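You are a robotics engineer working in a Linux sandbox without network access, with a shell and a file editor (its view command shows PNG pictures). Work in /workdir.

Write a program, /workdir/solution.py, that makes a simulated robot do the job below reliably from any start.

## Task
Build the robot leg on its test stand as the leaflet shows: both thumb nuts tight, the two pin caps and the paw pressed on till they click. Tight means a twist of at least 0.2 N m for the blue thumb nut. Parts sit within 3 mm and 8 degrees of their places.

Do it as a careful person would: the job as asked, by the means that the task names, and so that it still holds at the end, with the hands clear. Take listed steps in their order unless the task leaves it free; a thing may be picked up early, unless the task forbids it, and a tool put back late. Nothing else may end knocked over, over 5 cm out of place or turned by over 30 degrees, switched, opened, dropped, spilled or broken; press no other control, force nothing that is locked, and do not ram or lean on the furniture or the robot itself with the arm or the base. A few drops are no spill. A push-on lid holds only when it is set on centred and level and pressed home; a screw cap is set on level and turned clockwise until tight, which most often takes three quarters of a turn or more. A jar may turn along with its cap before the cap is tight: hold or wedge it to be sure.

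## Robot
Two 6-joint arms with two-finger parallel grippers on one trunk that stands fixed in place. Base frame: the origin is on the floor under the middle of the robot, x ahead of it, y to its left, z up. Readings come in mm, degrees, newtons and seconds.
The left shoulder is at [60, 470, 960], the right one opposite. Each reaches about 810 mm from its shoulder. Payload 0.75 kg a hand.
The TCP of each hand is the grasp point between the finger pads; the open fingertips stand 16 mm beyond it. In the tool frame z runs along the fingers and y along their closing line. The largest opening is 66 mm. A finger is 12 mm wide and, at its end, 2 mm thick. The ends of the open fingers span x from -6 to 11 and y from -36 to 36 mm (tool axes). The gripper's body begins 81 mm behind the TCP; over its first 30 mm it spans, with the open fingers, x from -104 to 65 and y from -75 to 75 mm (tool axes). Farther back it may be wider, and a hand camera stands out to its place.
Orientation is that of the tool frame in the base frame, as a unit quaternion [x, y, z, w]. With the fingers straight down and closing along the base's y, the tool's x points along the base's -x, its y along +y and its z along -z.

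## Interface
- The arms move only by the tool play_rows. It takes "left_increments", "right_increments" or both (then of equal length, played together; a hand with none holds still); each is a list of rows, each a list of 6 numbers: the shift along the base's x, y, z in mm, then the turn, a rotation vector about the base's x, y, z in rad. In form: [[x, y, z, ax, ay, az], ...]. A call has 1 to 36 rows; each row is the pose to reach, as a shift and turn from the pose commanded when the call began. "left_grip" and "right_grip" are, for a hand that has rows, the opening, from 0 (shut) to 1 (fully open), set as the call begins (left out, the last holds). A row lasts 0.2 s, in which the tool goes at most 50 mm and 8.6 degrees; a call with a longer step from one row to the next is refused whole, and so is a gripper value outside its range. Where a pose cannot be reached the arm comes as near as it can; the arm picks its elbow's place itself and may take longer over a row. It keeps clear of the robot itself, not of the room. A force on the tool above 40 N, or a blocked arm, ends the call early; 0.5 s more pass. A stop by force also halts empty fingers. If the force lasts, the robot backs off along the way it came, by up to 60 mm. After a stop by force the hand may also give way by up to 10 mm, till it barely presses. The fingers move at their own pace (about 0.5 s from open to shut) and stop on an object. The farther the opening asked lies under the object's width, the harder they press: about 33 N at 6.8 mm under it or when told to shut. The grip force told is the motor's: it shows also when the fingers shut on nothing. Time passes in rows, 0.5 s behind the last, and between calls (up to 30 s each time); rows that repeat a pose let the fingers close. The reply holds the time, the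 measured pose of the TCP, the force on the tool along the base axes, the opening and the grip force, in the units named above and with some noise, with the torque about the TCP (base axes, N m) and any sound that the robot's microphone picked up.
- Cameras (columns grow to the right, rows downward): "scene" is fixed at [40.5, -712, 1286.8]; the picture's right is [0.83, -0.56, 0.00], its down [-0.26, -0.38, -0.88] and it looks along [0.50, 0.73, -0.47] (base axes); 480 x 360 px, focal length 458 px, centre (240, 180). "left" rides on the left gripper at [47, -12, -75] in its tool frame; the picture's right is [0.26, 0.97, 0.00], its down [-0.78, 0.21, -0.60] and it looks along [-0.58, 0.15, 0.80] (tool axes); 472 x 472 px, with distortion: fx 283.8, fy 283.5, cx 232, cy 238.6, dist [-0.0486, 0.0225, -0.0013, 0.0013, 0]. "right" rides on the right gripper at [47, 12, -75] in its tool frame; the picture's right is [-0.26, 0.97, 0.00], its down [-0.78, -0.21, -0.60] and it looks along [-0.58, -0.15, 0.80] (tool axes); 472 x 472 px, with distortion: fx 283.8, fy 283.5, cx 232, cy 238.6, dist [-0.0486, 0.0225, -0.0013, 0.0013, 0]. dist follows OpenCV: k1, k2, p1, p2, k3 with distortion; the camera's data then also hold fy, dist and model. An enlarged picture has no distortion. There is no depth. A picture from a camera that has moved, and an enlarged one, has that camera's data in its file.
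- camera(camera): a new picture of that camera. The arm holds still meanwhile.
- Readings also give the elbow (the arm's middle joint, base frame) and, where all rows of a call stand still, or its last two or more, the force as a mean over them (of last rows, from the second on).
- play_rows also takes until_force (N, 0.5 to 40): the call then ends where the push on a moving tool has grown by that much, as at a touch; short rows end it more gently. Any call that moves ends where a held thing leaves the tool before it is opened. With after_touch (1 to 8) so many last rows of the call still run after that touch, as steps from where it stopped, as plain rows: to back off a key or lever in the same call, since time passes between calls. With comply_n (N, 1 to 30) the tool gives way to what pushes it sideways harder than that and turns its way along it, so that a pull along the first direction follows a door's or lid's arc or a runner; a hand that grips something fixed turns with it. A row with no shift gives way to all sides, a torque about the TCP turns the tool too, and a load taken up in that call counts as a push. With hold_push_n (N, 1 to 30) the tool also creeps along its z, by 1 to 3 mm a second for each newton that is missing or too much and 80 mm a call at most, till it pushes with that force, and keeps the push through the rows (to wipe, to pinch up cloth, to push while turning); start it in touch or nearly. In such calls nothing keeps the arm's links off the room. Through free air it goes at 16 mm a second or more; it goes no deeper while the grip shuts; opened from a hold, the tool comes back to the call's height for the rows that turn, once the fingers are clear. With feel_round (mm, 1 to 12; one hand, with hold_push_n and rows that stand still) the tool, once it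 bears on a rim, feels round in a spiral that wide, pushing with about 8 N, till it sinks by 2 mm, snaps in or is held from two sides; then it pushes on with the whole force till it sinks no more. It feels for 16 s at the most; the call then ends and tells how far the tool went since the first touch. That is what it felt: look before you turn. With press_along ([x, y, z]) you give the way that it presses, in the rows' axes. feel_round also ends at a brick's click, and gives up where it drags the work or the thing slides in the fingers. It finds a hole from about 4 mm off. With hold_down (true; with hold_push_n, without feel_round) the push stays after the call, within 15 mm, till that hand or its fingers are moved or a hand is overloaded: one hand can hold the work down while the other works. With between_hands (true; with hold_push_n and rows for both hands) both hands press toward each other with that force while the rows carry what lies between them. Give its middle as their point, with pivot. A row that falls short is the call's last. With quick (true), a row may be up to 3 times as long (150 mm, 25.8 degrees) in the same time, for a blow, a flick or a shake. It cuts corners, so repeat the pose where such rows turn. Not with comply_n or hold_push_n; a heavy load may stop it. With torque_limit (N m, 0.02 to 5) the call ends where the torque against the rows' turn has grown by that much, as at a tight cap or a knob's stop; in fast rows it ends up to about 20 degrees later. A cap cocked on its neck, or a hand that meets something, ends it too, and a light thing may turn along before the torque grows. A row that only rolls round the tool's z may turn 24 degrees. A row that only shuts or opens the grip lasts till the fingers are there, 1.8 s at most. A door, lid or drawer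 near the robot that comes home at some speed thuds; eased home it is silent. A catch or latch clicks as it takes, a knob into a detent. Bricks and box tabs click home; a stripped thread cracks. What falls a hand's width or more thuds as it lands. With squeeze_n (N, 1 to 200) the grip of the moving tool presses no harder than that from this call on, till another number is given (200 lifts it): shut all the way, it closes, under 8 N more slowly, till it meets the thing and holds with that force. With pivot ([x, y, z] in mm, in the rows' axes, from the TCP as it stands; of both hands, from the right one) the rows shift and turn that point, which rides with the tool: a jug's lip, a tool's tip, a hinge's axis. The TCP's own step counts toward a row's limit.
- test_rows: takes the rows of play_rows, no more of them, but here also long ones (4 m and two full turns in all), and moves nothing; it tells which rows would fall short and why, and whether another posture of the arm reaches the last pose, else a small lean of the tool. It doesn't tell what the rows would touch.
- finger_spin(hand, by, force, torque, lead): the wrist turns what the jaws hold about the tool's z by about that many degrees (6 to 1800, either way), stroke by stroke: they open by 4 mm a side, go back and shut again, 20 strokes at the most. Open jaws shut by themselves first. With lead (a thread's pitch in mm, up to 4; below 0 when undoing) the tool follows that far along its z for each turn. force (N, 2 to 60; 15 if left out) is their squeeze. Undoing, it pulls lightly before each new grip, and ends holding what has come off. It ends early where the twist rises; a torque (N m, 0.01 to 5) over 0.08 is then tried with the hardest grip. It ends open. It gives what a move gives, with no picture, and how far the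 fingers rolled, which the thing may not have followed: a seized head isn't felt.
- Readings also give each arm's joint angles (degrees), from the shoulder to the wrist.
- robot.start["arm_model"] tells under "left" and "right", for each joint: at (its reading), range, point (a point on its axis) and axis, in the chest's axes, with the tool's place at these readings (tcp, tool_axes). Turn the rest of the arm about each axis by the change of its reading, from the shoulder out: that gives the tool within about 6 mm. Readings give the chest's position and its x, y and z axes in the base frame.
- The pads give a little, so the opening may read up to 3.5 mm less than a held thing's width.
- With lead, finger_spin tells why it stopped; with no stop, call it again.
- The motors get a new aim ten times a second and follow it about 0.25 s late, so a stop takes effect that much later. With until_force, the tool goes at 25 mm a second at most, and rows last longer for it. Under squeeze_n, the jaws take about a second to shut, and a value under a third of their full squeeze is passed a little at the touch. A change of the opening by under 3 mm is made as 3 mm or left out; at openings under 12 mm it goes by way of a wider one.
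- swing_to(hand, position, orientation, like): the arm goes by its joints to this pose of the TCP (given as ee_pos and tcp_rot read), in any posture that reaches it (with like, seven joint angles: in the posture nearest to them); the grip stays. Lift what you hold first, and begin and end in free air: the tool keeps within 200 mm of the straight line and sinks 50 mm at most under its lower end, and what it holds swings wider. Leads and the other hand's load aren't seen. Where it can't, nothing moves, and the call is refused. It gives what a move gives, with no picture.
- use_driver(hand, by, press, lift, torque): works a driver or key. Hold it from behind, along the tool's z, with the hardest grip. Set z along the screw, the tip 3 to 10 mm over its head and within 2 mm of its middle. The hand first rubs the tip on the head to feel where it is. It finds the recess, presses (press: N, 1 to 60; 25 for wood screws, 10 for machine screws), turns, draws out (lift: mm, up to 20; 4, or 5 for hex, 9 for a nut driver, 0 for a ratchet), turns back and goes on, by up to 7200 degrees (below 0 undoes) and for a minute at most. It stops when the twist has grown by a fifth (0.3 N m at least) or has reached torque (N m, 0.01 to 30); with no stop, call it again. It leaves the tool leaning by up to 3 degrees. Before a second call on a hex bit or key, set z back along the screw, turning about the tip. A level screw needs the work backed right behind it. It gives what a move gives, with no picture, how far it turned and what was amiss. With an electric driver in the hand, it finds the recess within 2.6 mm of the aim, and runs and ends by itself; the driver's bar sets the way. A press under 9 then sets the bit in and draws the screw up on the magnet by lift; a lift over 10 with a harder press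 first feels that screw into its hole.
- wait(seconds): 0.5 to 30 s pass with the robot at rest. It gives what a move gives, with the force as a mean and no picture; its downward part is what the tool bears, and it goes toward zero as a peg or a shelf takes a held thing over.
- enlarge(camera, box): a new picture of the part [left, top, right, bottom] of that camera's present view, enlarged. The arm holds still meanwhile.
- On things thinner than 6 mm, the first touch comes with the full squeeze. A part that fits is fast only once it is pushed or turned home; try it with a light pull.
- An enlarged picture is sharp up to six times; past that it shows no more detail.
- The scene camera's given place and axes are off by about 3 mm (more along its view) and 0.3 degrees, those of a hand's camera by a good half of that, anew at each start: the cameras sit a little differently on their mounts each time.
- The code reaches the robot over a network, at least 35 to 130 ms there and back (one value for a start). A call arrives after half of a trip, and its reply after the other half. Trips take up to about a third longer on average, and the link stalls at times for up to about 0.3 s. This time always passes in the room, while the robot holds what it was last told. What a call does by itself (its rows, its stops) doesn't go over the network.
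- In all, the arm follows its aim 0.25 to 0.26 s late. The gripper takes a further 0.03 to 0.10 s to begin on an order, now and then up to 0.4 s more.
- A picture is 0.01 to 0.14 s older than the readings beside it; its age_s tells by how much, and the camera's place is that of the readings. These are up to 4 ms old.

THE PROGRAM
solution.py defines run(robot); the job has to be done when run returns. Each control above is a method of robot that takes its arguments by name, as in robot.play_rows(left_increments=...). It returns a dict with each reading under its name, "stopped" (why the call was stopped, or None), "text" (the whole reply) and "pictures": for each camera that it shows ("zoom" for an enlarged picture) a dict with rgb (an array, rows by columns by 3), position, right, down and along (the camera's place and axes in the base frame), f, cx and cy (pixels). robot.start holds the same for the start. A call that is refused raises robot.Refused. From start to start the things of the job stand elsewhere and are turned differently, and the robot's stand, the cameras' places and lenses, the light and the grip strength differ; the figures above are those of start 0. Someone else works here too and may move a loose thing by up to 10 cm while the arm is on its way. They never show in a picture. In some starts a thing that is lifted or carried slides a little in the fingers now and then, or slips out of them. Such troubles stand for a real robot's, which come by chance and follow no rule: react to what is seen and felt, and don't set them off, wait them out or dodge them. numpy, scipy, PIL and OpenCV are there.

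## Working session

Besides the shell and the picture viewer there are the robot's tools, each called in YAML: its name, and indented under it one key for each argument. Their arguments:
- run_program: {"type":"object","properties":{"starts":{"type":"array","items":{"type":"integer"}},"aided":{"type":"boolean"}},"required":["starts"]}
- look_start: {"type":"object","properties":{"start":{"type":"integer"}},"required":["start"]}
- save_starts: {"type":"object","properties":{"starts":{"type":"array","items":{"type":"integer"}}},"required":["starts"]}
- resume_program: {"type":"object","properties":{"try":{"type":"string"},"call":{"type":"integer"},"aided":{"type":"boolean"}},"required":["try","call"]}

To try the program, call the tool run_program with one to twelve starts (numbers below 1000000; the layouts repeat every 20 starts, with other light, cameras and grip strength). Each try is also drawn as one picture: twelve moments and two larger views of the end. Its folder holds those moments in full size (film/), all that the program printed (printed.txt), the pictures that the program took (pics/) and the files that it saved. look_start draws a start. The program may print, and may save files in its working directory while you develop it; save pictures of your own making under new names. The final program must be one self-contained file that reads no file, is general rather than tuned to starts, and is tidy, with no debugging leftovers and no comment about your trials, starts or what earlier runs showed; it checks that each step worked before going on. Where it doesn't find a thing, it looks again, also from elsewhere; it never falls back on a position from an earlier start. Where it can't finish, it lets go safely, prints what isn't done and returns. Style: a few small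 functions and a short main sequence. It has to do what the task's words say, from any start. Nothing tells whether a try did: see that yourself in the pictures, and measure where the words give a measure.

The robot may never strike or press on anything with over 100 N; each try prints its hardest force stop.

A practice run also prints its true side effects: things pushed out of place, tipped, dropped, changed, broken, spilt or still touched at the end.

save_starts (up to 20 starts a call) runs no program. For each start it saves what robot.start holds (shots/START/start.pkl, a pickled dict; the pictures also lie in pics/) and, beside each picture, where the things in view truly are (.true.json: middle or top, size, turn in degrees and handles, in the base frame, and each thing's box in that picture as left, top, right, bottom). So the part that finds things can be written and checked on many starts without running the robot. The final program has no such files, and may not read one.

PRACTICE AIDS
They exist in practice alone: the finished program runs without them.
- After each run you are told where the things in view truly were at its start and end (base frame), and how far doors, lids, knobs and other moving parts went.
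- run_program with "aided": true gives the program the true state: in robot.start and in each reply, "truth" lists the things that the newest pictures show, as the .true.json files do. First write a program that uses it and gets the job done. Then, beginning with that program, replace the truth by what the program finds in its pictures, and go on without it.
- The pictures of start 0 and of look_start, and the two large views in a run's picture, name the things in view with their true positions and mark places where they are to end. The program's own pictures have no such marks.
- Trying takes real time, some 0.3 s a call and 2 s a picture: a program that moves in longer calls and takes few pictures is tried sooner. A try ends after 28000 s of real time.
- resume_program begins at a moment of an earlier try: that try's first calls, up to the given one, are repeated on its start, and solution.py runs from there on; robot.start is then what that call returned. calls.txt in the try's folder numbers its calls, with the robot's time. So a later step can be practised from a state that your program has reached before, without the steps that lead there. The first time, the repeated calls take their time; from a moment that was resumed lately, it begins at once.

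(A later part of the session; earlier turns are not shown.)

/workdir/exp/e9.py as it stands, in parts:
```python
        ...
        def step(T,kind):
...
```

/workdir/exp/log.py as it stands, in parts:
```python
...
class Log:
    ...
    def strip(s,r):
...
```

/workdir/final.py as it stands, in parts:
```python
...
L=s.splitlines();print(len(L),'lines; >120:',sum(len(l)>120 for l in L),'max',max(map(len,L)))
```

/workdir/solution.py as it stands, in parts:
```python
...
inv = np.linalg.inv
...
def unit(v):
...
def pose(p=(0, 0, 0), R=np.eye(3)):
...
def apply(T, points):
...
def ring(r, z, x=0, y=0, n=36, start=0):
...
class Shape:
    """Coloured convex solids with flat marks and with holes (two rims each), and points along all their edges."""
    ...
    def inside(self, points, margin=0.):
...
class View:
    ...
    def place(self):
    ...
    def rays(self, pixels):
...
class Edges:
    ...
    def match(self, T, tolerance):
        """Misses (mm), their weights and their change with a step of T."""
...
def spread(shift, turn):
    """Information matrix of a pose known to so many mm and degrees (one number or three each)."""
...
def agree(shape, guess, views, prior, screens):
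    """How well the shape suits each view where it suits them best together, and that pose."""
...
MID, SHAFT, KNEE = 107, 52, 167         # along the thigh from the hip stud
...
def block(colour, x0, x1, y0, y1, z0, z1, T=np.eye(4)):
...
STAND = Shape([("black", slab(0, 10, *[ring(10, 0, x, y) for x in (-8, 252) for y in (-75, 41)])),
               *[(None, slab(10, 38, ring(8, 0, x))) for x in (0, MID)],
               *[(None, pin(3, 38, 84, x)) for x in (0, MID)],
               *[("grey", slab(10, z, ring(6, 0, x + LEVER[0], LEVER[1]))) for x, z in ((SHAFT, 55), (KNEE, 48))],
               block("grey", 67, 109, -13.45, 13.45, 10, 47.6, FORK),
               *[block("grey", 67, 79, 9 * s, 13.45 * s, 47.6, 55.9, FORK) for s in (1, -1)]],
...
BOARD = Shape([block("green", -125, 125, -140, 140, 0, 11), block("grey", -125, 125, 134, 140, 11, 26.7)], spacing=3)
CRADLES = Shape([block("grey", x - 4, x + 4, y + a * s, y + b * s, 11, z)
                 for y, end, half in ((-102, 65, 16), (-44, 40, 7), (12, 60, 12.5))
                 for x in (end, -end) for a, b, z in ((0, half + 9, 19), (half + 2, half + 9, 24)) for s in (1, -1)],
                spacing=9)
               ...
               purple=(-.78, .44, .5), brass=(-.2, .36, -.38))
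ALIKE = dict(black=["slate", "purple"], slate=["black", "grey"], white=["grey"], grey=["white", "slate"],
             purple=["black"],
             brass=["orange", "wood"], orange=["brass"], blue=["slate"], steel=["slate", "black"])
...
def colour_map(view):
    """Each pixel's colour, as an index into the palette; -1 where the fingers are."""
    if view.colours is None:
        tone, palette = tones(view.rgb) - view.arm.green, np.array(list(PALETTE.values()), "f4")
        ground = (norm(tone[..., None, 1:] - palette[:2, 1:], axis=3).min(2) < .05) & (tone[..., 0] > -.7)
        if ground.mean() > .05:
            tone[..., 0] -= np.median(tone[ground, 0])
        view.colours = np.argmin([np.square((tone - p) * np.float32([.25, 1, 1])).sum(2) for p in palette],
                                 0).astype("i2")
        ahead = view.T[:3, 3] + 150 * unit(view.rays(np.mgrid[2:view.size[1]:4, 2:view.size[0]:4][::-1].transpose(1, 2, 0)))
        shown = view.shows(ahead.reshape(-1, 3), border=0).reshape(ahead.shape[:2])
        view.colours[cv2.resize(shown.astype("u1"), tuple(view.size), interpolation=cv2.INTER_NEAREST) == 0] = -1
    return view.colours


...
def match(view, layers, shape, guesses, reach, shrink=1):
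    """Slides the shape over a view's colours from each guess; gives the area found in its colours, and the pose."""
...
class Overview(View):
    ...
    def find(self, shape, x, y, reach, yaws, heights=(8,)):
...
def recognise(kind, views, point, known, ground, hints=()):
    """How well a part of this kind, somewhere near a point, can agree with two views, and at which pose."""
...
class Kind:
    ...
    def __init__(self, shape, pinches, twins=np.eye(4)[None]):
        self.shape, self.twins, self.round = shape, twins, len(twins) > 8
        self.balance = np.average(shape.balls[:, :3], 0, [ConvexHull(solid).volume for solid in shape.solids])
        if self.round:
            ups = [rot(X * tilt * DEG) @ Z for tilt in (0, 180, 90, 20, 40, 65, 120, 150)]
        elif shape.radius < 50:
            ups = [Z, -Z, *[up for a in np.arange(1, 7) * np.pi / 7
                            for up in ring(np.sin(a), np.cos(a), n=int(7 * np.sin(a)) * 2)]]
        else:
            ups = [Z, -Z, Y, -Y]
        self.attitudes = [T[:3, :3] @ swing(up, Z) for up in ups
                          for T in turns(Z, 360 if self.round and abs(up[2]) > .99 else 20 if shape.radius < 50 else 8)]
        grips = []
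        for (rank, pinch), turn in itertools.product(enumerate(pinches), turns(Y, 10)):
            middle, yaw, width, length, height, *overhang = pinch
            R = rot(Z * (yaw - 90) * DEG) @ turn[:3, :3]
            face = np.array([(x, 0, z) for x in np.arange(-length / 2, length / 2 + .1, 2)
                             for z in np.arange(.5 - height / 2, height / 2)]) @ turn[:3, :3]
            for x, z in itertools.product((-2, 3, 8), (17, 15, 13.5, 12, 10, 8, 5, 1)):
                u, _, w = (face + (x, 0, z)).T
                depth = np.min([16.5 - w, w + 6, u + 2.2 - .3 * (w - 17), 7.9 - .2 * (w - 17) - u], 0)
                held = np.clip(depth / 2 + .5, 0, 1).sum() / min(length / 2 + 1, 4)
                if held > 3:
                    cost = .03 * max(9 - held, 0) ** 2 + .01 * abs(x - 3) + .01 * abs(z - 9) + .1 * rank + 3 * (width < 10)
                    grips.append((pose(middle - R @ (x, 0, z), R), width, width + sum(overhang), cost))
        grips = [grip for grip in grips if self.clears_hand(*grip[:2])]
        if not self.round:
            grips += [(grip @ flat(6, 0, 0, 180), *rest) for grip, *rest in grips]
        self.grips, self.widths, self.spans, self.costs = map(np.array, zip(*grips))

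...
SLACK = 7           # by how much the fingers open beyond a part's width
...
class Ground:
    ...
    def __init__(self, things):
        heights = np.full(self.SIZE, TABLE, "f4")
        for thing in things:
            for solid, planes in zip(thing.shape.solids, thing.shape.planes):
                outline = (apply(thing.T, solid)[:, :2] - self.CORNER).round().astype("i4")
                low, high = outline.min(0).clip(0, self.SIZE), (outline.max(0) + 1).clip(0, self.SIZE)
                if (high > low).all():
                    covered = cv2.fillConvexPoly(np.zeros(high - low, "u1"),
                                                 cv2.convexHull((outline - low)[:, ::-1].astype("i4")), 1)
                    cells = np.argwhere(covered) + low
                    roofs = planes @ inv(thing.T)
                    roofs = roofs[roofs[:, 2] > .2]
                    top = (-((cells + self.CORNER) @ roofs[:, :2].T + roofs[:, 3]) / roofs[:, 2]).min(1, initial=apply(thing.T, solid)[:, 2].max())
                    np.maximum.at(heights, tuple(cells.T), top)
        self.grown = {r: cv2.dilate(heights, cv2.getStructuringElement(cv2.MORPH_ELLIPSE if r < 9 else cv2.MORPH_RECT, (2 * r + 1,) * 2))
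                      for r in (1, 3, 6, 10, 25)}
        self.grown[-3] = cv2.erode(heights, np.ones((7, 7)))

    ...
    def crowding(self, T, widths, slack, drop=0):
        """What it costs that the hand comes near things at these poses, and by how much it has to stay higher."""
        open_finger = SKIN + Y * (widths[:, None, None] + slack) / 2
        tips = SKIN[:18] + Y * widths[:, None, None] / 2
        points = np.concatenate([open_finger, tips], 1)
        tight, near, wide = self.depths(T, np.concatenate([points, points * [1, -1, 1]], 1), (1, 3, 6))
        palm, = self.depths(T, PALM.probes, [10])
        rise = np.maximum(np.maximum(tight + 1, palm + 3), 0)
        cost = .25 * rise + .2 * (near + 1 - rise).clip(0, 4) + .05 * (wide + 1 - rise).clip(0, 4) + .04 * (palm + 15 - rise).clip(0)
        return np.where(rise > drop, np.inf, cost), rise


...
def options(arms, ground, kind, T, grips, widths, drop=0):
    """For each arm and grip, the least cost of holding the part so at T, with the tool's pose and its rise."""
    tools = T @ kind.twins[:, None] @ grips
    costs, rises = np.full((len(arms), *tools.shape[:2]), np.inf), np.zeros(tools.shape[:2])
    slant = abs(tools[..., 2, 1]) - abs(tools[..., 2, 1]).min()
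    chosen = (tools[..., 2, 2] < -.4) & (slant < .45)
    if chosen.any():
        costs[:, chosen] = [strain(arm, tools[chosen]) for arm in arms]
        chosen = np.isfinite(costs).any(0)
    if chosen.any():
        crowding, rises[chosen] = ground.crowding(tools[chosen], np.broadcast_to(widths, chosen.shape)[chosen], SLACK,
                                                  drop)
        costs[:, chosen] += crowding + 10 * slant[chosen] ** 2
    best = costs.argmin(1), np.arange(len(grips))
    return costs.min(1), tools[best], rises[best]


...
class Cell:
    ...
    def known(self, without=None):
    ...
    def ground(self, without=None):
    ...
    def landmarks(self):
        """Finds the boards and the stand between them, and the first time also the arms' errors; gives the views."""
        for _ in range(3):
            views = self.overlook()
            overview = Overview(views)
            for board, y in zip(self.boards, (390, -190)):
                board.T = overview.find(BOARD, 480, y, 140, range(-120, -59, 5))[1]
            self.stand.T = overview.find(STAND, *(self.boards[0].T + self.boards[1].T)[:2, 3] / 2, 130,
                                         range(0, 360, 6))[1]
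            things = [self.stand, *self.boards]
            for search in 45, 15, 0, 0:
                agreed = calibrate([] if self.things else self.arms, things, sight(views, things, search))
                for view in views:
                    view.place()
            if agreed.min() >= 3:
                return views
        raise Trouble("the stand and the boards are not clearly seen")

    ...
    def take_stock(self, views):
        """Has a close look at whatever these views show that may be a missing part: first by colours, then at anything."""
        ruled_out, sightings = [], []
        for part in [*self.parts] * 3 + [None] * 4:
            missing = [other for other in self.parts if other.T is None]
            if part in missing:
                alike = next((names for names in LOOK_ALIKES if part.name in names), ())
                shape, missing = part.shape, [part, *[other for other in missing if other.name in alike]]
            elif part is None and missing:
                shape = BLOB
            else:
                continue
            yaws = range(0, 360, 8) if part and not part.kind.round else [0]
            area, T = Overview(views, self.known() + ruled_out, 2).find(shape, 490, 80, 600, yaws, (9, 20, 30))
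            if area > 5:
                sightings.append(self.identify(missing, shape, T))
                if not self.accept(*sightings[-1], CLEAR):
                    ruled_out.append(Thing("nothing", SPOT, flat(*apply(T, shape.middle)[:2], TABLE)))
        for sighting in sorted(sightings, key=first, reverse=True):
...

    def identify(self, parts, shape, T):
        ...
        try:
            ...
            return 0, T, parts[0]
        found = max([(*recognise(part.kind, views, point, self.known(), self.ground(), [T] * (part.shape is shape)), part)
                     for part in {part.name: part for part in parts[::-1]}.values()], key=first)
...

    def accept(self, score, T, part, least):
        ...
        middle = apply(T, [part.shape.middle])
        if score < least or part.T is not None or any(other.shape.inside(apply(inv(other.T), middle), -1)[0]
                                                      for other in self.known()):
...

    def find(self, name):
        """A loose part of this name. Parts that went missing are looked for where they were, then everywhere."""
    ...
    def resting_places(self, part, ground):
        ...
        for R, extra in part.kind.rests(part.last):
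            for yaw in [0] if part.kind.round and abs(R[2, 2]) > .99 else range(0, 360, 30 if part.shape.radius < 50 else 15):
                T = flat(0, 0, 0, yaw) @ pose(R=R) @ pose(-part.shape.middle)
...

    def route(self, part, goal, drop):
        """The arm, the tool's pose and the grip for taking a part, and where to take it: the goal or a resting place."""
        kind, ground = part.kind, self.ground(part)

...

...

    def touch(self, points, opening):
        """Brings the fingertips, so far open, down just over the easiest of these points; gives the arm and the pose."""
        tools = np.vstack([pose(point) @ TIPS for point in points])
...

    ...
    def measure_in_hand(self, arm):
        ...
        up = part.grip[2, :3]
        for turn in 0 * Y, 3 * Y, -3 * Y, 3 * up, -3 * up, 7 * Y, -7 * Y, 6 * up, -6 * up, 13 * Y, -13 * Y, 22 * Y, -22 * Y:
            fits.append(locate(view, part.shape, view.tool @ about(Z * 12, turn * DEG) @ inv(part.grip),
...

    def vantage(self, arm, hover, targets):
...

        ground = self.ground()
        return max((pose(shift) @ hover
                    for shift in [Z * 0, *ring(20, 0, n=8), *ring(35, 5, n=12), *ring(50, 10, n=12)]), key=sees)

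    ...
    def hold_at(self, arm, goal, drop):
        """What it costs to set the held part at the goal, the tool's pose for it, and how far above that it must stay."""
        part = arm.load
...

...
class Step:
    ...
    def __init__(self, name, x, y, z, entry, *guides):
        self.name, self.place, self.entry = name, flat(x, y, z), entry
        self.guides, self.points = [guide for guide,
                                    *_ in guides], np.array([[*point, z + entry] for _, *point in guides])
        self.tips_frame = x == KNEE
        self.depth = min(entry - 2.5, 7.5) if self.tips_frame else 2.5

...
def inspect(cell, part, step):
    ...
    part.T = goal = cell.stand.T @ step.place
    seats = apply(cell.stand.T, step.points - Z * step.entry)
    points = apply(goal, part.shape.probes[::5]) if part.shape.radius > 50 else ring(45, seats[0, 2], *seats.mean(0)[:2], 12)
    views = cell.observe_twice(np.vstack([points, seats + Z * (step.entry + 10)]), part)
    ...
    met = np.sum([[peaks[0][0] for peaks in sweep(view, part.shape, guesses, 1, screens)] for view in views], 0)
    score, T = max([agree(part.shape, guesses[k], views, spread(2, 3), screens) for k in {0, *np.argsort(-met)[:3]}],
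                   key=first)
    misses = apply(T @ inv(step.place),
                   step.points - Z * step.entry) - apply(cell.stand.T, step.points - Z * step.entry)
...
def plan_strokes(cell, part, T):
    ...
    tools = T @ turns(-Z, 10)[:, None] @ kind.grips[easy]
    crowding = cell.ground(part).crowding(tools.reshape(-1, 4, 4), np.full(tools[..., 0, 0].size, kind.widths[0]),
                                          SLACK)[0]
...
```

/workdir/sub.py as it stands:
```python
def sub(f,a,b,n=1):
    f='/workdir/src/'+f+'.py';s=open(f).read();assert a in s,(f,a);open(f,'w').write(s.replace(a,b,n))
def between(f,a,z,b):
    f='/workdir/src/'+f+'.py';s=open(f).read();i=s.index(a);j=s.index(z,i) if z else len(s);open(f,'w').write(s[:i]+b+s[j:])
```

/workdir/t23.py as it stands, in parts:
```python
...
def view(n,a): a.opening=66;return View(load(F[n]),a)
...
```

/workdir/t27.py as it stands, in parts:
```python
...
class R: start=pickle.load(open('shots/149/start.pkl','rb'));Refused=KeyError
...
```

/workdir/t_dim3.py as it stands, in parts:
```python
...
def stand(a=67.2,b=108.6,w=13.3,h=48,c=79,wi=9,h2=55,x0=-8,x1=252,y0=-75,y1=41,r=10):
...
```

```bash
cd /workdir && cat > e.py <<'EOF'
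from sub import *
import re
def line(f,start,new,n=1):
    p='/workdir/src/'+f+'.py';L=open(p).read().split('\n');i=[k for k,l in enumerate(L) if l.strip().startswith(start)];assert len(i)==1,(start,i)
    i=i[0];ind=re.match(' *',L[i])[0];L[i:i+n]=[ind+x for x in new.split('\n')];open(p,'w').write('\n'.join(L))
line('e_colour','ahead = view.T',"grid = np.mgrid[2:view.size[1]:4, 2:view.size[0]:4][::-1].transpose(1, 2, 0)\nahead = view.T[:3, 3] + 150 * unit(view.rays(grid))")
line('e_colour','view.colours = np.argmin',"misses = [np.square((tone - p) * np.float32([.25, 1, 1])).sum(2) for p in palette]\nview.colours = np.argmin(misses, 0).astype(\"i2\")",2)
line('e_colour','ALIKE = dict(','ALIKE = dict(black=["slate", "purple"], slate=["black", "grey"], white=["grey"], grey=["white", "slate"],\n             purple=["black"], brass=["orange", "wood"], orange=["brass"], blue=["slate"], steel=["slate", "black"])',3)
line('g_plan','cost = .03 * max(9',"cost = .03 * max(9 - held, 0) ** 2 + .01 * abs(x - 3) + .01 * abs(z - 9)\ncost += .1 * rank + 3 * (width < 10)")
line('g_plan','top = (-((cells',"tops = -((cells + self.CORNER) @ roofs[:, :2].T + roofs[:, 3]) / roofs[:, 2]\ntop = tops.min(1, initial=apply(thing.T, solid)[:, 2].max())")
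line('g_plan','self.grown = {r:',"forms = {r: cv2.MORPH_ELLIPSE if r < 9 else cv2.MORPH_RECT for r in (1, 3, 6, 10, 25)}\nself.grown = {r: cv2.dilate(heights, cv2.getStructuringElement(forms[r], (2 * r + 1,) * 2)) for r in forms}",2)
line('g_plan','cost = .25 * rise',"cost = .25 * rise + .2 * (near + 1 - rise).clip(0, 4) + .05 * (wide + 1 - rise).clip(0, 4)\ncost += .04 * (palm + 15 - rise).clip(0)")
line('g_plan','crowding, rises[chosen] =',"widths = np.broadcast_to(widths, chosen.shape)[chosen]\ncrowding, rises[chosen] = ground.crowding(tools[chosen], widths, SLACK, drop)",2)
line('h_cell','"""Has a close look','"""Looks closely at whatever these views show that may be a missing part: by its colours, then at anything."""')
line('h_cell','found = max([(*recognise',"known, ground = self.known(), self.ground()\nfound = max([(*recognise(part.kind, views, point, known, ground, [T] * (part.shape is shape)), part)")
line('h_cell','for yaw in [0] if part.kind.round and',"step = 360 if part.kind.round and abs(R[2, 2]) > .99 else 30 if part.shape.radius < 50 else 15\nfor yaw in range(0, 360, step):")
line('h_cell','"""The arm, the tool\'s pose and the grip for taking','"""The arm, tool pose and grip for taking a part, and where to take it: the goal or a resting place."""')
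line('h_cell','"""Brings the fingertips','"""Brings the fingertips, so far open, just over the easiest of these points; gives the arm and the pose."""')
line('h_cell','"""What it costs to set the held','"""What it costs to set the held part at the goal, the tool\'s pose for it, and how far above it must stay."""')
line('h_cell','for turn in 0 * Y',"for turn in [0 * Y, *[sign * turn for turn in (3 * Y, 3 * up, 7 * Y, 6 * up, 13 * Y, 22 * Y) for sign in (1, -1)]]:")
line('h_cell','for turn in [0 * Y',"tries = 3 * Y, 3 * up, 7 * Y, 6 * up, 13 * Y, 22 * Y\nfor turn in [0 * Y, *[sign * turn for turn in tries for sign in (1, -1)]]:")
line('h_cell','self.stand.T = overview.find(STAND',"between = (self.boards[0].T + self.boards[1].T)[:2, 3] / 2\nself.stand.T = overview.find(STAND, *between, 130, range(0, 360, 6))[1]",2)
line('h_cell','if score < least or',"taken = any(other.shape.inside(apply(inv(other.T), middle), -1)[0] for other in self.known())\nif score < least or part.T is not None or taken:",2)
line('h_cell','return max((pose(shift) @ hover',"shifts = [Z * 0, *ring(20, 0, n=8), *ring(35, 5, n=12), *ring(50, 10, n=12)]\nreturn max((pose(shift) @ hover for shift in shifts), key=sees)",2)
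line('i_build','self.guides, self.points =',"self.guides = [guide for guide, *_ in guides]\nself.points = np.array([[*point, z + entry] for _, *point in guides])",2)
line('i_build','points = apply(goal, part.shape.probes[::5]) if',"around = ring(45, seats[0, 2], *seats.mean(0)[:2], 12)\npoints = apply(goal, part.shape.probes[::5]) if part.shape.radius > 50 else around")
line('i_build','score, T = max([agree(',"likely = {0, *np.argsort(-met)[:3]}\nscore, T = max([agree(part.shape, guesses[k], views, spread(2, 3), screens) for k in likely], key=first)",2)
line('i_build','misses = apply(T @ inv(step.place),',"misses = apply(T @ inv(step.place), step.seats) - apply(cell.stand.T, step.seats)",2)
sub('i_build',"        self.tips_frame = x == KNEE","        self.seats, self.tips_frame = self.points - Z * entry, x == KNEE")
sub('i_build',"seats = apply(cell.stand.T, step.points - Z * step.entry)","seats = apply(cell.stand.T, step.seats)")
line('i_build','crowding = cell.ground(part).crowding(',"widths = np.full(tools[..., 0, 0].size, kind.widths[0])\ncrowding = cell.ground(part).crowding(tools.reshape(-1, 4, 4), widths, SLACK)[0]",2)
line('d_parts','CRADLES = Shape(','''CRADLES = Shape([block("grey", x - 4, x + 4, y + a * s, y + b * s, 11, z)
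                 for y, end, half in ((-102, 65, 16), (-44, 40, 7), (12, 60, 12.5)) for x in (end, -end)
                 for a, b, z in ((0, half + 9, 19), (half + 2, half + 9, 24)) for s in (1, -1)], spacing=9)''',4)
EOF
python e.py && python final.py && python t27.py | grep -v MISM | tail -3 | ./sq 150; python t20.py | grep route | ./sq 120; grep -n -i "#.*\(start\|trial\|run\b\|earlier\)" solution.py; python - <<'EOF'
import ast
t=ast.parse(open('/workdir/solution.py').read())
print(sorted([(f.end_lineno-f.lineno+1,f.name) for f in ast.walk(t) if isinstance(f,ast.FunctionDef)])[::-1][:8])
EOF
tail -75 solution.py
```

```text
unused [('run', 1736), ('_', 646)]
undefined set()
1747 lines; >120: 0 max 120
 stand .54 533 [-.13 .15 -.06]
 inspect nut .49 /.70 [.01 -.02 .37] [-.13 -.1 .33] TRUE 
[.37] 1104
route servo inf [7.23 8 8.25 8.27] 144 [2.09 3.51] [0 0 1] [420 -20 761.85]
route servo inf [8.25 8.37 8.6 8.6] 144 [2.09 3.51] [.5 -.87 0] [370 -10 749.9]
route servo inf [9.35 9.4 9.41 9.44] 144 [2.09 3.51] [-.16 -.28 .95] [370 -5 763.88]
route servo inf [8.29 8.48 8.58 8.97] 144 [2.09 3.51] [0 0 1] [415 -20 761.85]
[(53, 'recognise'), (36, '__init__'), (30, 'match'), (30, '__init__'), (28, 'route'), (27, '__init__'), (25, 'seat'), (24, 'resting_places')]
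            break
        turned += stroke
        arm.grip(opening)
        arm.follow([at(a, turned) for a in np.linspace(stroke, 0, stroke // 7 + 2)[1:]])
    cell.let_go(arm)


def seat(cell, part, step, clicks=0):
    """Checks a part on its guides and presses or screws it home; tells whether it stays there."""
    fast = step.name not in (*PUSH_FITS, "nut")
    for push in (15, 21, 27, 0) if step.name in PUSH_FITS else (3, 6, 9, 9, 9, 0):
        if step.tips_frame and not seat(cell, cell.built["frame"], LEAFLET_STEPS[0]):
            cell.built["frame"].T = cell.stand.T @ LEAFLET_STEPS[0].place
        heights = inspect(cell, part, step)
        if heights is None:
            cell.find_stand()
            heights = inspect(cell, part, step)
        if heights is None:
            return False
        fast |= step.name in PUSH_FITS and cell.clicks() > clicks
        if fast and heights.max() < SEATED:
            part.T = cell.stand.T @ step.place
            return True
        if push and step.name == "nut":
            twist(cell, part, step, heights.max())
            fast = heights.max() < SEATED
        elif push:
            rise = step.place[2, 3] + heights.max() + part.shape.solids[0][:, 2].max()
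            poke(cell, part, apply(cell.stand.T, [*step.points[heights.argmax(), :2], rise]), push)
    if step.name in (*PUSH_FITS, "nut"):
        print(f"Not sure that the {step.name} is fast.")
    return step.name in (*PUSH_FITS, "nut") or heights.max() < 3


def recover(cell, step):
    """Empties the hands and, if a step got as far as the stand, makes sure of the stand and the frame."""
    cell.free_hands()
    if step:
        cell.find_stand()
    if step and step.tips_frame:
        seat(cell, cell.built["frame"], LEAFLET_STEPS[0])


def carry_out(cell, step):
    """Does one step of the leaflet, and does it again where it did not work."""
    part, clicks = None, cell.clicks()
    for _ in range(8):
        try:
            if part is None or part.place is None:
                arm = cell.fetch(step.name, step.place)
                part = arm.load
                insert(cell, arm, step)
            if seat(cell, part, step, clicks):
                cell.built[step.name] = part
                return
            part.place = part.T = None
        except cell.setbacks as trouble:
            print(f"Trying again: {trouble}.")
            with contextlib.suppress(*cell.setbacks):
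                recover(cell, step if part else None)
    raise Trouble(f"the {step.name} could not be fitted")


def run(robot):
    cell, steps = Cell(robot, [step.name for step in LEAFLET_STEPS]), list(LEAFLET_STEPS)
    try:
        cell.survey()
        while steps:
            carry_out(cell, steps[0])
            steps.pop(0)
    except cell.setbacks as trouble:
        print(f"Giving up: {trouble}. Not fitted: {', '.join(step.name for step in steps)}.")
    for _ in range(3):
        with contextlib.suppress(*cell.setbacks):
            cell.free_hands()
```

```bash
cd /workdir && cp solution.py final_047.py
```

```text
(no output)
```

run_program:
  starts: [152,153,154,155,156,157]

```text
start 152: the program ran to its end; ended at 1111 s after 347 calls; force stops 0; side effects: none; picture: runs/047_start152/film.png
truly, at the start (base frame, mm): leg test stand middle [457.0, 69.0, 782.0], turned -22.0 degrees; dark thigh frame middle [354.0, 358.0, 776.0], turned -93.0 degrees; purple knee servo middle [334.0, -97.0, 762.0], turned -47.0 degrees; orange crank middle [304.0, -158.0, 758.0], turned 91.0 degrees; small knee bearing middle [372.0, -266.0, 754.0], turned -57.0 degrees; small knee bearing middle [426.0, -113.0, 749.0], turned -66.0 degrees; pale shin middle [543.0, 345.0, 765.0], turned -53.0 degrees; orange link rod middle [412.0, 354.0, 762.0], turned -93.0 degrees; aluminium spacer middle [299.0, -189.0, 747.0], turned -95.0 degrees; aluminium spacer middle [353.0, -305.0, 761.0], turned -63.0 degrees; white thigh cover middle [468.0, 352.0, 762.0], turned -93.0 degrees; white pin cap middle [508.0, -180.0, 756.0], turned -19.0 degrees; white pin cap middle [350.0, -367.0, 756.0], turned -130.0 degrees; blue thumb nut middle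 [570.0, -205.0, 758.0], turned 137.0 degrees; blue thumb nut middle [624.0, -262.0, 747.0], turned -151.0 degrees; black rubber paw middle [443.0, -383.0, 755.0], turned -31.0 degrees
truly, at the end (base frame, mm): leg test stand middle [457.0, 69.0, 782.0], turned -22.0 degrees; dark thigh frame middle [428.0, 99.0, 795.0], turned -22.0 degrees; purple knee servo middle [389.0, 115.0, 781.0], turned -22.0 degrees; orange crank middle [283.0, -131.0, 748.0], turned 101.0 degrees; small knee bearing middle [372.0, -266.0, 754.0], turned -57.0 degrees; small knee bearing middle [426.0, -113.0, 749.0], turned -66.0 degrees; pale shin middle [543.0, 345.0, 765.0], turned -53.0 degrees; orange link rod middle [412.0, 354.0, 762.0], turned -93.0 degrees; aluminium spacer middle [299.0, -189.0, 747.0], turned -95.0 degrees; aluminium spacer middle [353.0, -305.0, 761.0], turned -63.0 degrees; white thigh cover middle [468.0, 352.0, 762.0], turned -93.0 degrees; white pin cap middle [508.0, -180.0, 756.0], turned -19.0 degrees; white pin cap middle [350.0, -367.0, 756.0], turned -130.0 degrees; blue thumb nut middle [570.0, -205.0, 758.0], turned 137.0 degrees; blue thumb nut middle [624.0, -262.0, 747.0], turned -151.0 degrees; black rubber paw middle [443.0, -383.0, 755.0], turned -31.0 degrees
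Trying again: the right arm stopped: stopped in row 5 (right hand): the held thing left the tool; the commanded pose is now the measured one.
Trying again: no way to grip the crank as it lay.
Trying again: no way to grip the crank as it lay.
Trying again: no way to grip the crank as it lay.
Trying again: no way to grip the crank as it lay.
Trying again: no way to grip the crank as it lay.
Trying again: no way to grip the crank as it lay.
Trying again: no way to grip the crank as it lay.
Giving up: the crank could not be fitted. Not fitted: crank, bearing, shin, bearing, rod, cap, cap, spacer, spacer, cover, nut, nut, paw.

start 153: the program ran to its end; ended at 3970 s after 1476 calls; force stops 0; side effects: none; picture: runs/047_start153/film.png
truly, at the start (base frame, mm): leg test stand middle [545.0, 35.0, 782.0], turned -168.0 degrees; dark thigh frame middle [448.0, 350.0, 776.0], turned -95.0 degrees; purple knee servo middle [511.0, -253.0, 773.0], turned 34.0 degrees; orange crank middle [395.0, -278.0, 756.0], turned -116.0 degrees; small knee bearing middle [590.0, -212.0, 754.0], turned 174.0 degrees; small knee bearing middle [471.0, -121.0, 754.0], turned -96.0 degrees; pale shin middle [636.0, 330.0, 765.0], turned -55.0 degrees; orange link rod middle [505.0, 344.0, 762.0], turned -95.0 degrees; aluminium spacer middle [574.0, -129.0, 761.0], turned 84.0 degrees; aluminium spacer middle [572.0, -257.0, 761.0], turned 151.0 degrees; white thigh cover middle [561.0, 340.0, 762.0], turned -95.0 degrees; white pin cap middle [386.0, -154.0, 745.0], turned 158.0 degrees; white pin cap middle [622.0, -384.0, 745.0], turned 96.0 degrees; blue thumb nut middle [653.0, -201.0, 758.0], turned 78.0 degrees; blue thumb nut middle [640.0, -245.0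, 758.0], turned -90.0 degrees; black rubber paw middle [517.0, -366.0, 760.0], turned -101.0 degrees
truly, at the end (base frame, mm): leg test stand middle [546.0, 36.0, 782.0], turned -168.0 degrees; dark thigh frame middle [587.0, 28.0, 795.0], turned -168.0 degrees; purple knee servo middle [628.0, 37.0, 781.0], turned -168.0 degrees; pale shin middle [468.0, 25.0, 802.0], turned -167.0 degrees; orange link rod middle [579.0, 1.0, 806.0], turned 12.0 degrees; white thigh cover middle [587.0, 28.0, 809.0], turned -168.0 degrees; white pin cap middle [523.0, -11.0, 815.0], turned 126.0 degrees; white pin cap middle [635.0, 13.0, 815.0], turned 113.0 degrees; blue thumb nut middle [669.0, 46.0, 819.0], turned 47.0 degrees; blue thumb nut middle [564.0, 23.0, 819.0], turned -40.0 degrees; black rubber paw middle [417.0, 57.0, 812.0], turned 88.0 degrees

start 154: the program ran to its end; ended at 3463 s after 1307 calls; force stops 0; side effects: none; picture: runs/047_start154/film.png
truly, at the start (base frame, mm): leg test stand middle [515.0, 50.0, 782.0], turned -90.0 degrees; dark thigh frame middle [397.0, 338.0, 776.0], turned -89.0 degrees; purple knee servo middle [379.0, -82.0, 762.0], turned 28.0 degrees; orange crank middle [366.0, -281.0, 761.0], turned -173.0 degrees; small knee bearing middle [518.0, -249.0, 754.0], turned 2.0 degrees; small knee bearing middle [413.0, -132.0, 754.0], turned -90.0 degrees; pale shin middle [586.0, 337.0, 765.0], turned -49.0 degrees; orange link rod middle [455.0, 338.0, 762.0], turned -89.0 degrees; aluminium spacer middle [377.0, -133.0, 761.0], turned 122.0 degrees; aluminium spacer middle [553.0, -251.0, 761.0], turned 178.0 degrees; white thigh cover middle [511.0, 339.0, 762.0], turned -89.0 degrees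; white pin cap middle [354.0, -229.0, 745.0], turned 155.0 degrees; white pin cap middle [614.0, -384.0, 745.0], turned 25.0 degrees; blue thumb nut middle [614.0, -111.0, 751.0], turned -66.0 degrees; blue thumb nut middle [593.0, -320.0, 758.0], turned -174.0 degrees; black rubber paw middle [401.0, -338.0, 760.0], turned -150.0 degrees
truly, at the end (base frame, mm): leg test stand middle [514.0, 50.0, 782.0], turned -90.0 degrees; dark thigh frame middle [531.0, 89.0, 795.0], turned -90.0 degrees; purple knee servo middle [531.0, 131.0, 781.0], turned -89.0 degrees; small knee bearing middle [532.0, 5.0, 800.0], turned -179.0 degrees; pale shin middle [512.0, -29.0, 802.0], turned -89.0 degrees; orange link rod middle [557.0, 76.0, 806.0], turned 91.0 degrees; aluminium spacer middle [531.0, 65.0, 796.0], turned -174.0 degrees; white thigh cover middle [531.0, 89.0, 809.0], turned -90.0 degrees; white pin cap middle [557.0, 133.0, 815.0], turned -172.0 degrees; white pin cap middle [558.0, 18.0, 815.0], turned 111.0 degrees; blue thumb nut middle [531.0, 65.0, 819.0], turned -174.0 degrees; blue thumb nut middle [530.0, 172.0, 819.0], turned -159.0 degrees; black rubber paw middle [470.0, -72.0, 812.0], turned -86.0 degrees; leg frame board middle [499.0, 338.0, 753.0], turned -89.0 degrees
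Trying again: the cap is no longer where it was.

start 155: the program ran to its end; ended at 2896 s after 1110 calls; force stops 0; side effects: none; picture: runs/047_start155/film.png
truly, at the start (base frame, mm): leg test stand middle [489.0, 105.0, 782.0], turned -90.0 degrees; dark thigh frame middle [355.0, 418.0, 776.0], turned -91.0 degrees; purple knee servo middle [481.0, -168.0, 773.0], turned 32.0 degrees; orange crank middle [337.0, -154.0, 761.0], turned -160.0 degrees; small knee bearing middle [457.0, -222.0, 754.0], turned -167.0 degrees; small knee bearing middle [426.0, -102.0, 754.0], turned 67.0 degrees; pale shin middle [545.0, 411.0, 765.0], turned -51.0 degrees; orange link rod middle [413.0, 416.0, 762.0], turned -91.0 degrees; aluminium spacer middle [326.0, -106.0, 761.0], turned -174.0 degrees; aluminium spacer middle [374.0, -43.0, 750.0], turned -115.0 degrees; white thigh cover middle [469.0, 415.0, 762.0], turned -91.0 degrees; white pin cap middle [329.0, -6.0, 745.0], turned 179.0 degrees; white pin cap middle [317.0, -288.0, 756.0], turned 78.0 degrees; blue thumb nut middle [535.0, -89.0, 758.0], turned -65.0 degrees; blue thumb nut middle [617.0, -238.0, 747.0], turned 106.0 degrees; black rubber paw middle [438.0, -303.0, 760.0], turned -67.0 degrees
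truly, at the end (base frame, mm): leg test stand middle [489.0, 105.0, 782.0], turned -90.0 degrees; dark thigh frame middle [505.0, 143.0, 795.0], turned -91.0 degrees; purple knee servo middle [506.0, 184.0, 781.0], turned -90.0 degrees; pale shin middle [484.0, 25.0, 802.0], turned -89.0 degrees; orange link rod middle [530.0, 129.0, 806.0], turned 90.0 degrees; aluminium spacer middle [506.0, 120.0, 796.0], turned -141.0 degrees; aluminium spacer middle [506.0, 227.0, 796.0], turned 103.0 degrees; white thigh cover middle [505.0, 143.0, 809.0], turned -90.0 degrees; white pin cap middle [530.0, 72.0, 815.0], turned -101.0 degrees; white pin cap middle [530.0, 186.0, 815.0], turned -154.0 degrees; blue thumb nut middle [506.0, 120.0, 819.0], turned -95.0 degrees; blue thumb nut middle [506.0, 227.0, 819.0], turned 52.0 degrees; black rubber paw middle [442.0, -18.0, 812.0], turned 117.0 degrees; leg frame board middle [457.0, 415.0, 753.0], turned -91.0 degrees
Trying again: the fingers missed the bearing.

start 156: the program ran to its end; ended at 2915 s after 1072 calls; force stops 0; side effects: none; picture: runs/047_start156/film.png
truly, at the start (base frame, mm): leg test stand middle [460.0, 72.0, 782.0], turned -168.0 degrees; dark thigh frame middle [347.0, 349.0, 776.0], turned -88.0 degrees; purple knee servo middle [413.0, -279.0, 773.0], turned 79.0 degrees; orange crank middle [309.0, -287.0, 759.0], turned 88.0 degrees; small knee bearing middle [510.0, -178.0, 754.0], turned 106.0 degrees; small knee bearing middle [309.0, -123.0, 750.0], turned 68.0 degrees; pale shin middle [537.0, 352.0, 765.0], turned -48.0 degrees; orange link rod middle [405.0, 350.0, 762.0], turned -88.0 degrees; aluminium spacer middle [512.0, -130.0, 761.0],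 turned -165.0 degrees; aluminium spacer middle [390.0, -216.0, 761.0], turned 96.0 degrees; white thigh cover middle [461.0, 353.0, 762.0], turned -88.0 degrees; white pin cap middle [302.0, -66.0, 745.0], turned -20.0 degrees; white pin cap middle [394.0, -354.0, 756.0], turned -126.0 degrees; blue thumb nut middle [566.0, -101.0, 747.0], turned -92.0 degrees; blue thumb nut middle [568.0, -306.0, 758.0], turned -128.0 degrees; black rubber paw middle [306.0, -341.0, 756.0], turned -113.0 degrees
truly, at the end (base frame, mm): leg test stand middle [462.0, 73.0, 782.0], turned -168.0 degrees; dark thigh frame middle [503.0, 64.0, 795.0], turned -168.0 degrees; purple knee servo middle [543.0, 73.0, 781.0], turned -168.0 degrees; small knee bearing middle [421.0, 47.0, 800.0], turned -18.0 degrees; pale shin middle [383.0, 61.0, 802.0], turned -168.0 degrees; orange link rod middle [494.0, 38.0, 806.0], turned -168.0 degrees; aluminium spacer middle [584.0, 81.0, 796.0], turned 78.0 degrees; white thigh cover middle [503.0, 64.0, 809.0], turned -168.0 degrees; white pin cap middle [438.0, 25.0, 815.0], turned -2.0 degrees; white pin cap middle [550.0, 49.0, 815.0], turned 63.0 degrees; blue thumb nut middle [480.0, 59.0, 819.0], turned -117.0 degrees; blue thumb nut middle [585.0, 81.0, 819.0], turned 65.0 degrees; black rubber paw middle [332.0, 94.0, 812.0], turned 144.0 degrees; leg frame board middle [449.0, 352.0, 753.0], turned -88.0 degrees

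start 157: the program ran to its end; ended at 3003 s after 1146 calls; force stops 0; side effects: none; picture: runs/047_start157/film.png
truly, at the start (base frame, mm): leg test stand middle [488.0, 167.0, 782.0], turned -3.0 degrees; dark thigh frame middle [399.0, 443.0, 776.0], turned -96.0 degrees; purple knee servo middle [341.0, -165.0, 762.0], turned 122.0 degrees; orange crank middle [431.0, -41.0, 761.0], turned 72.0 degrees; small knee bearing middle [518.0, -23.0, 754.0], turned -117.0 degrees; small knee bearing middle [509.0, -157.0, 754.0], turned 89.0 degrees; pale shin middle [587.0, 419.0, 765.0], turned -56.0 degrees; orange link rod middle [456.0, 436.0, 762.0], turned -96.0 degrees; aluminium spacer middle [414.0, 31.0, 750.0], turned 42.0 degrees; aluminium spacer middle [428.0, -104.0, 761.0], turned -119.0 degrees; white thigh cover middle [512.0, 431.0, 762.0], turned -96.0 degrees; white pin cap middle [350.0, -73.0, 745.0], turned 94.0 degrees; white pin cap middle [356.0, -233.0, 748.0], turned 91.0 degrees; blue thumb nut middle [676.0, -112.0, 747.0], turned 49.0 degrees; blue thumb nut middle [621.0, -259.0, 758.0], turned -77.0 degrees; black rubber paw middle [510.0, -280.0, 756.0], turned -7.0 degrees
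truly, at the end (base frame, mm): leg test stand middle [487.0, 168.0, 782.0], turned -3.0 degrees; dark thigh frame middle [449.0, 187.0, 795.0], turned -3.0 degrees; purple knee servo middle [408.0, 189.0, 781.0], turned -3.0 degrees; orange crank middle [414.0, 200.0, 805.0], turned -3.0 degrees; pale shin middle [567.0, 159.0, 802.0], turned -3.0 degrees; orange link rod middle [466.0, 212.0, 806.0], turned -3.0 degrees; aluminium spacer middle [473.0, 185.0, 796.0], turned 76.0 degrees; aluminium spacer middle [366.0, 191.0, 796.0], turned 21.0 degrees; white thigh cover middle [449.0, 187.0, 809.0], turned -3.0 degrees; white pin cap middle [408.0, 215.0, 815.0], turned 125.0 degrees; white pin cap middle [523.0, 208.0, 815.0], turned -129.0 degrees; blue thumb nut middle [366.0, 191.0, 819.0], turned 78.0 degrees; blue thumb nut middle [472.0, 185.0, 819.0], turned -158.0 degrees; black rubber paw middle [606.0, 114.0, 812.0], turned 121.0 degrees; leg frame board middle [500.0, 431.0, 753.0], turned -96.0 degrees
```

```bash
cd /workdir; ls runs/047_start152 runs/047_start152/pics | tail -40; cat runs/047_start152/printed.txt | tail -30; wc -l src/*.py
```

```text
273_zoom.json
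273_zoom.png
283_zoom.json
283_zoom.png
292_zoom.json
292_zoom.png
295_zoom.json
295_zoom.png
298_zoom.json
298_zoom.png
304_zoom.json
304_zoom.png
310_zoom.json
310_zoom.png
316_zoom.json
316_zoom.png
323_zoom.json
323_zoom.png
328_zoom.json
328_zoom.png
335_zoom.json
335_zoom.png
340_zoom.json
340_zoom.png
347_zoom.json
347_zoom.png
351_zoom.json
351_zoom.png
358_zoom.json
358_zoom.png
362_zoom.json
362_zoom.png
369_zoom.json
369_zoom.png
374_zoom.json
374_zoom.png
382_zoom.json
382_zoom.png
387_zoom.json
387_zoom.png
Trying again: the right arm stopped: stopped in row 5 (right hand): the held thing left the tool; the commanded pose is now the measured one.
Trying again: no way to grip the crank as it lay.
Trying again: no way to grip the crank as it lay.
Trying again: no way to grip the crank as it lay.
Trying again: no way to grip the crank as it lay.
Trying again: no way to grip the crank as it lay.
Trying again: no way to grip the crank as it lay.
Trying again: no way to grip the crank as it lay.
Giving up: the crank could not be fitted. Not fitted: crank, bearing, shin, bearing, rod, cap, cap, spacer, spacer, cover, nut, nut, paw.
  173 src/a_geo.py
  186 src/b_arm.py
  181 src/c_fit.py
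   84 src/d_parts.py
  197 src/e_colour.py
   54 src/f_calib.py
  172 src/g_plan.py
  446 src/h_cell.py
  266 src/i_build.py
   14 src/j_main.py
 1773 total
```

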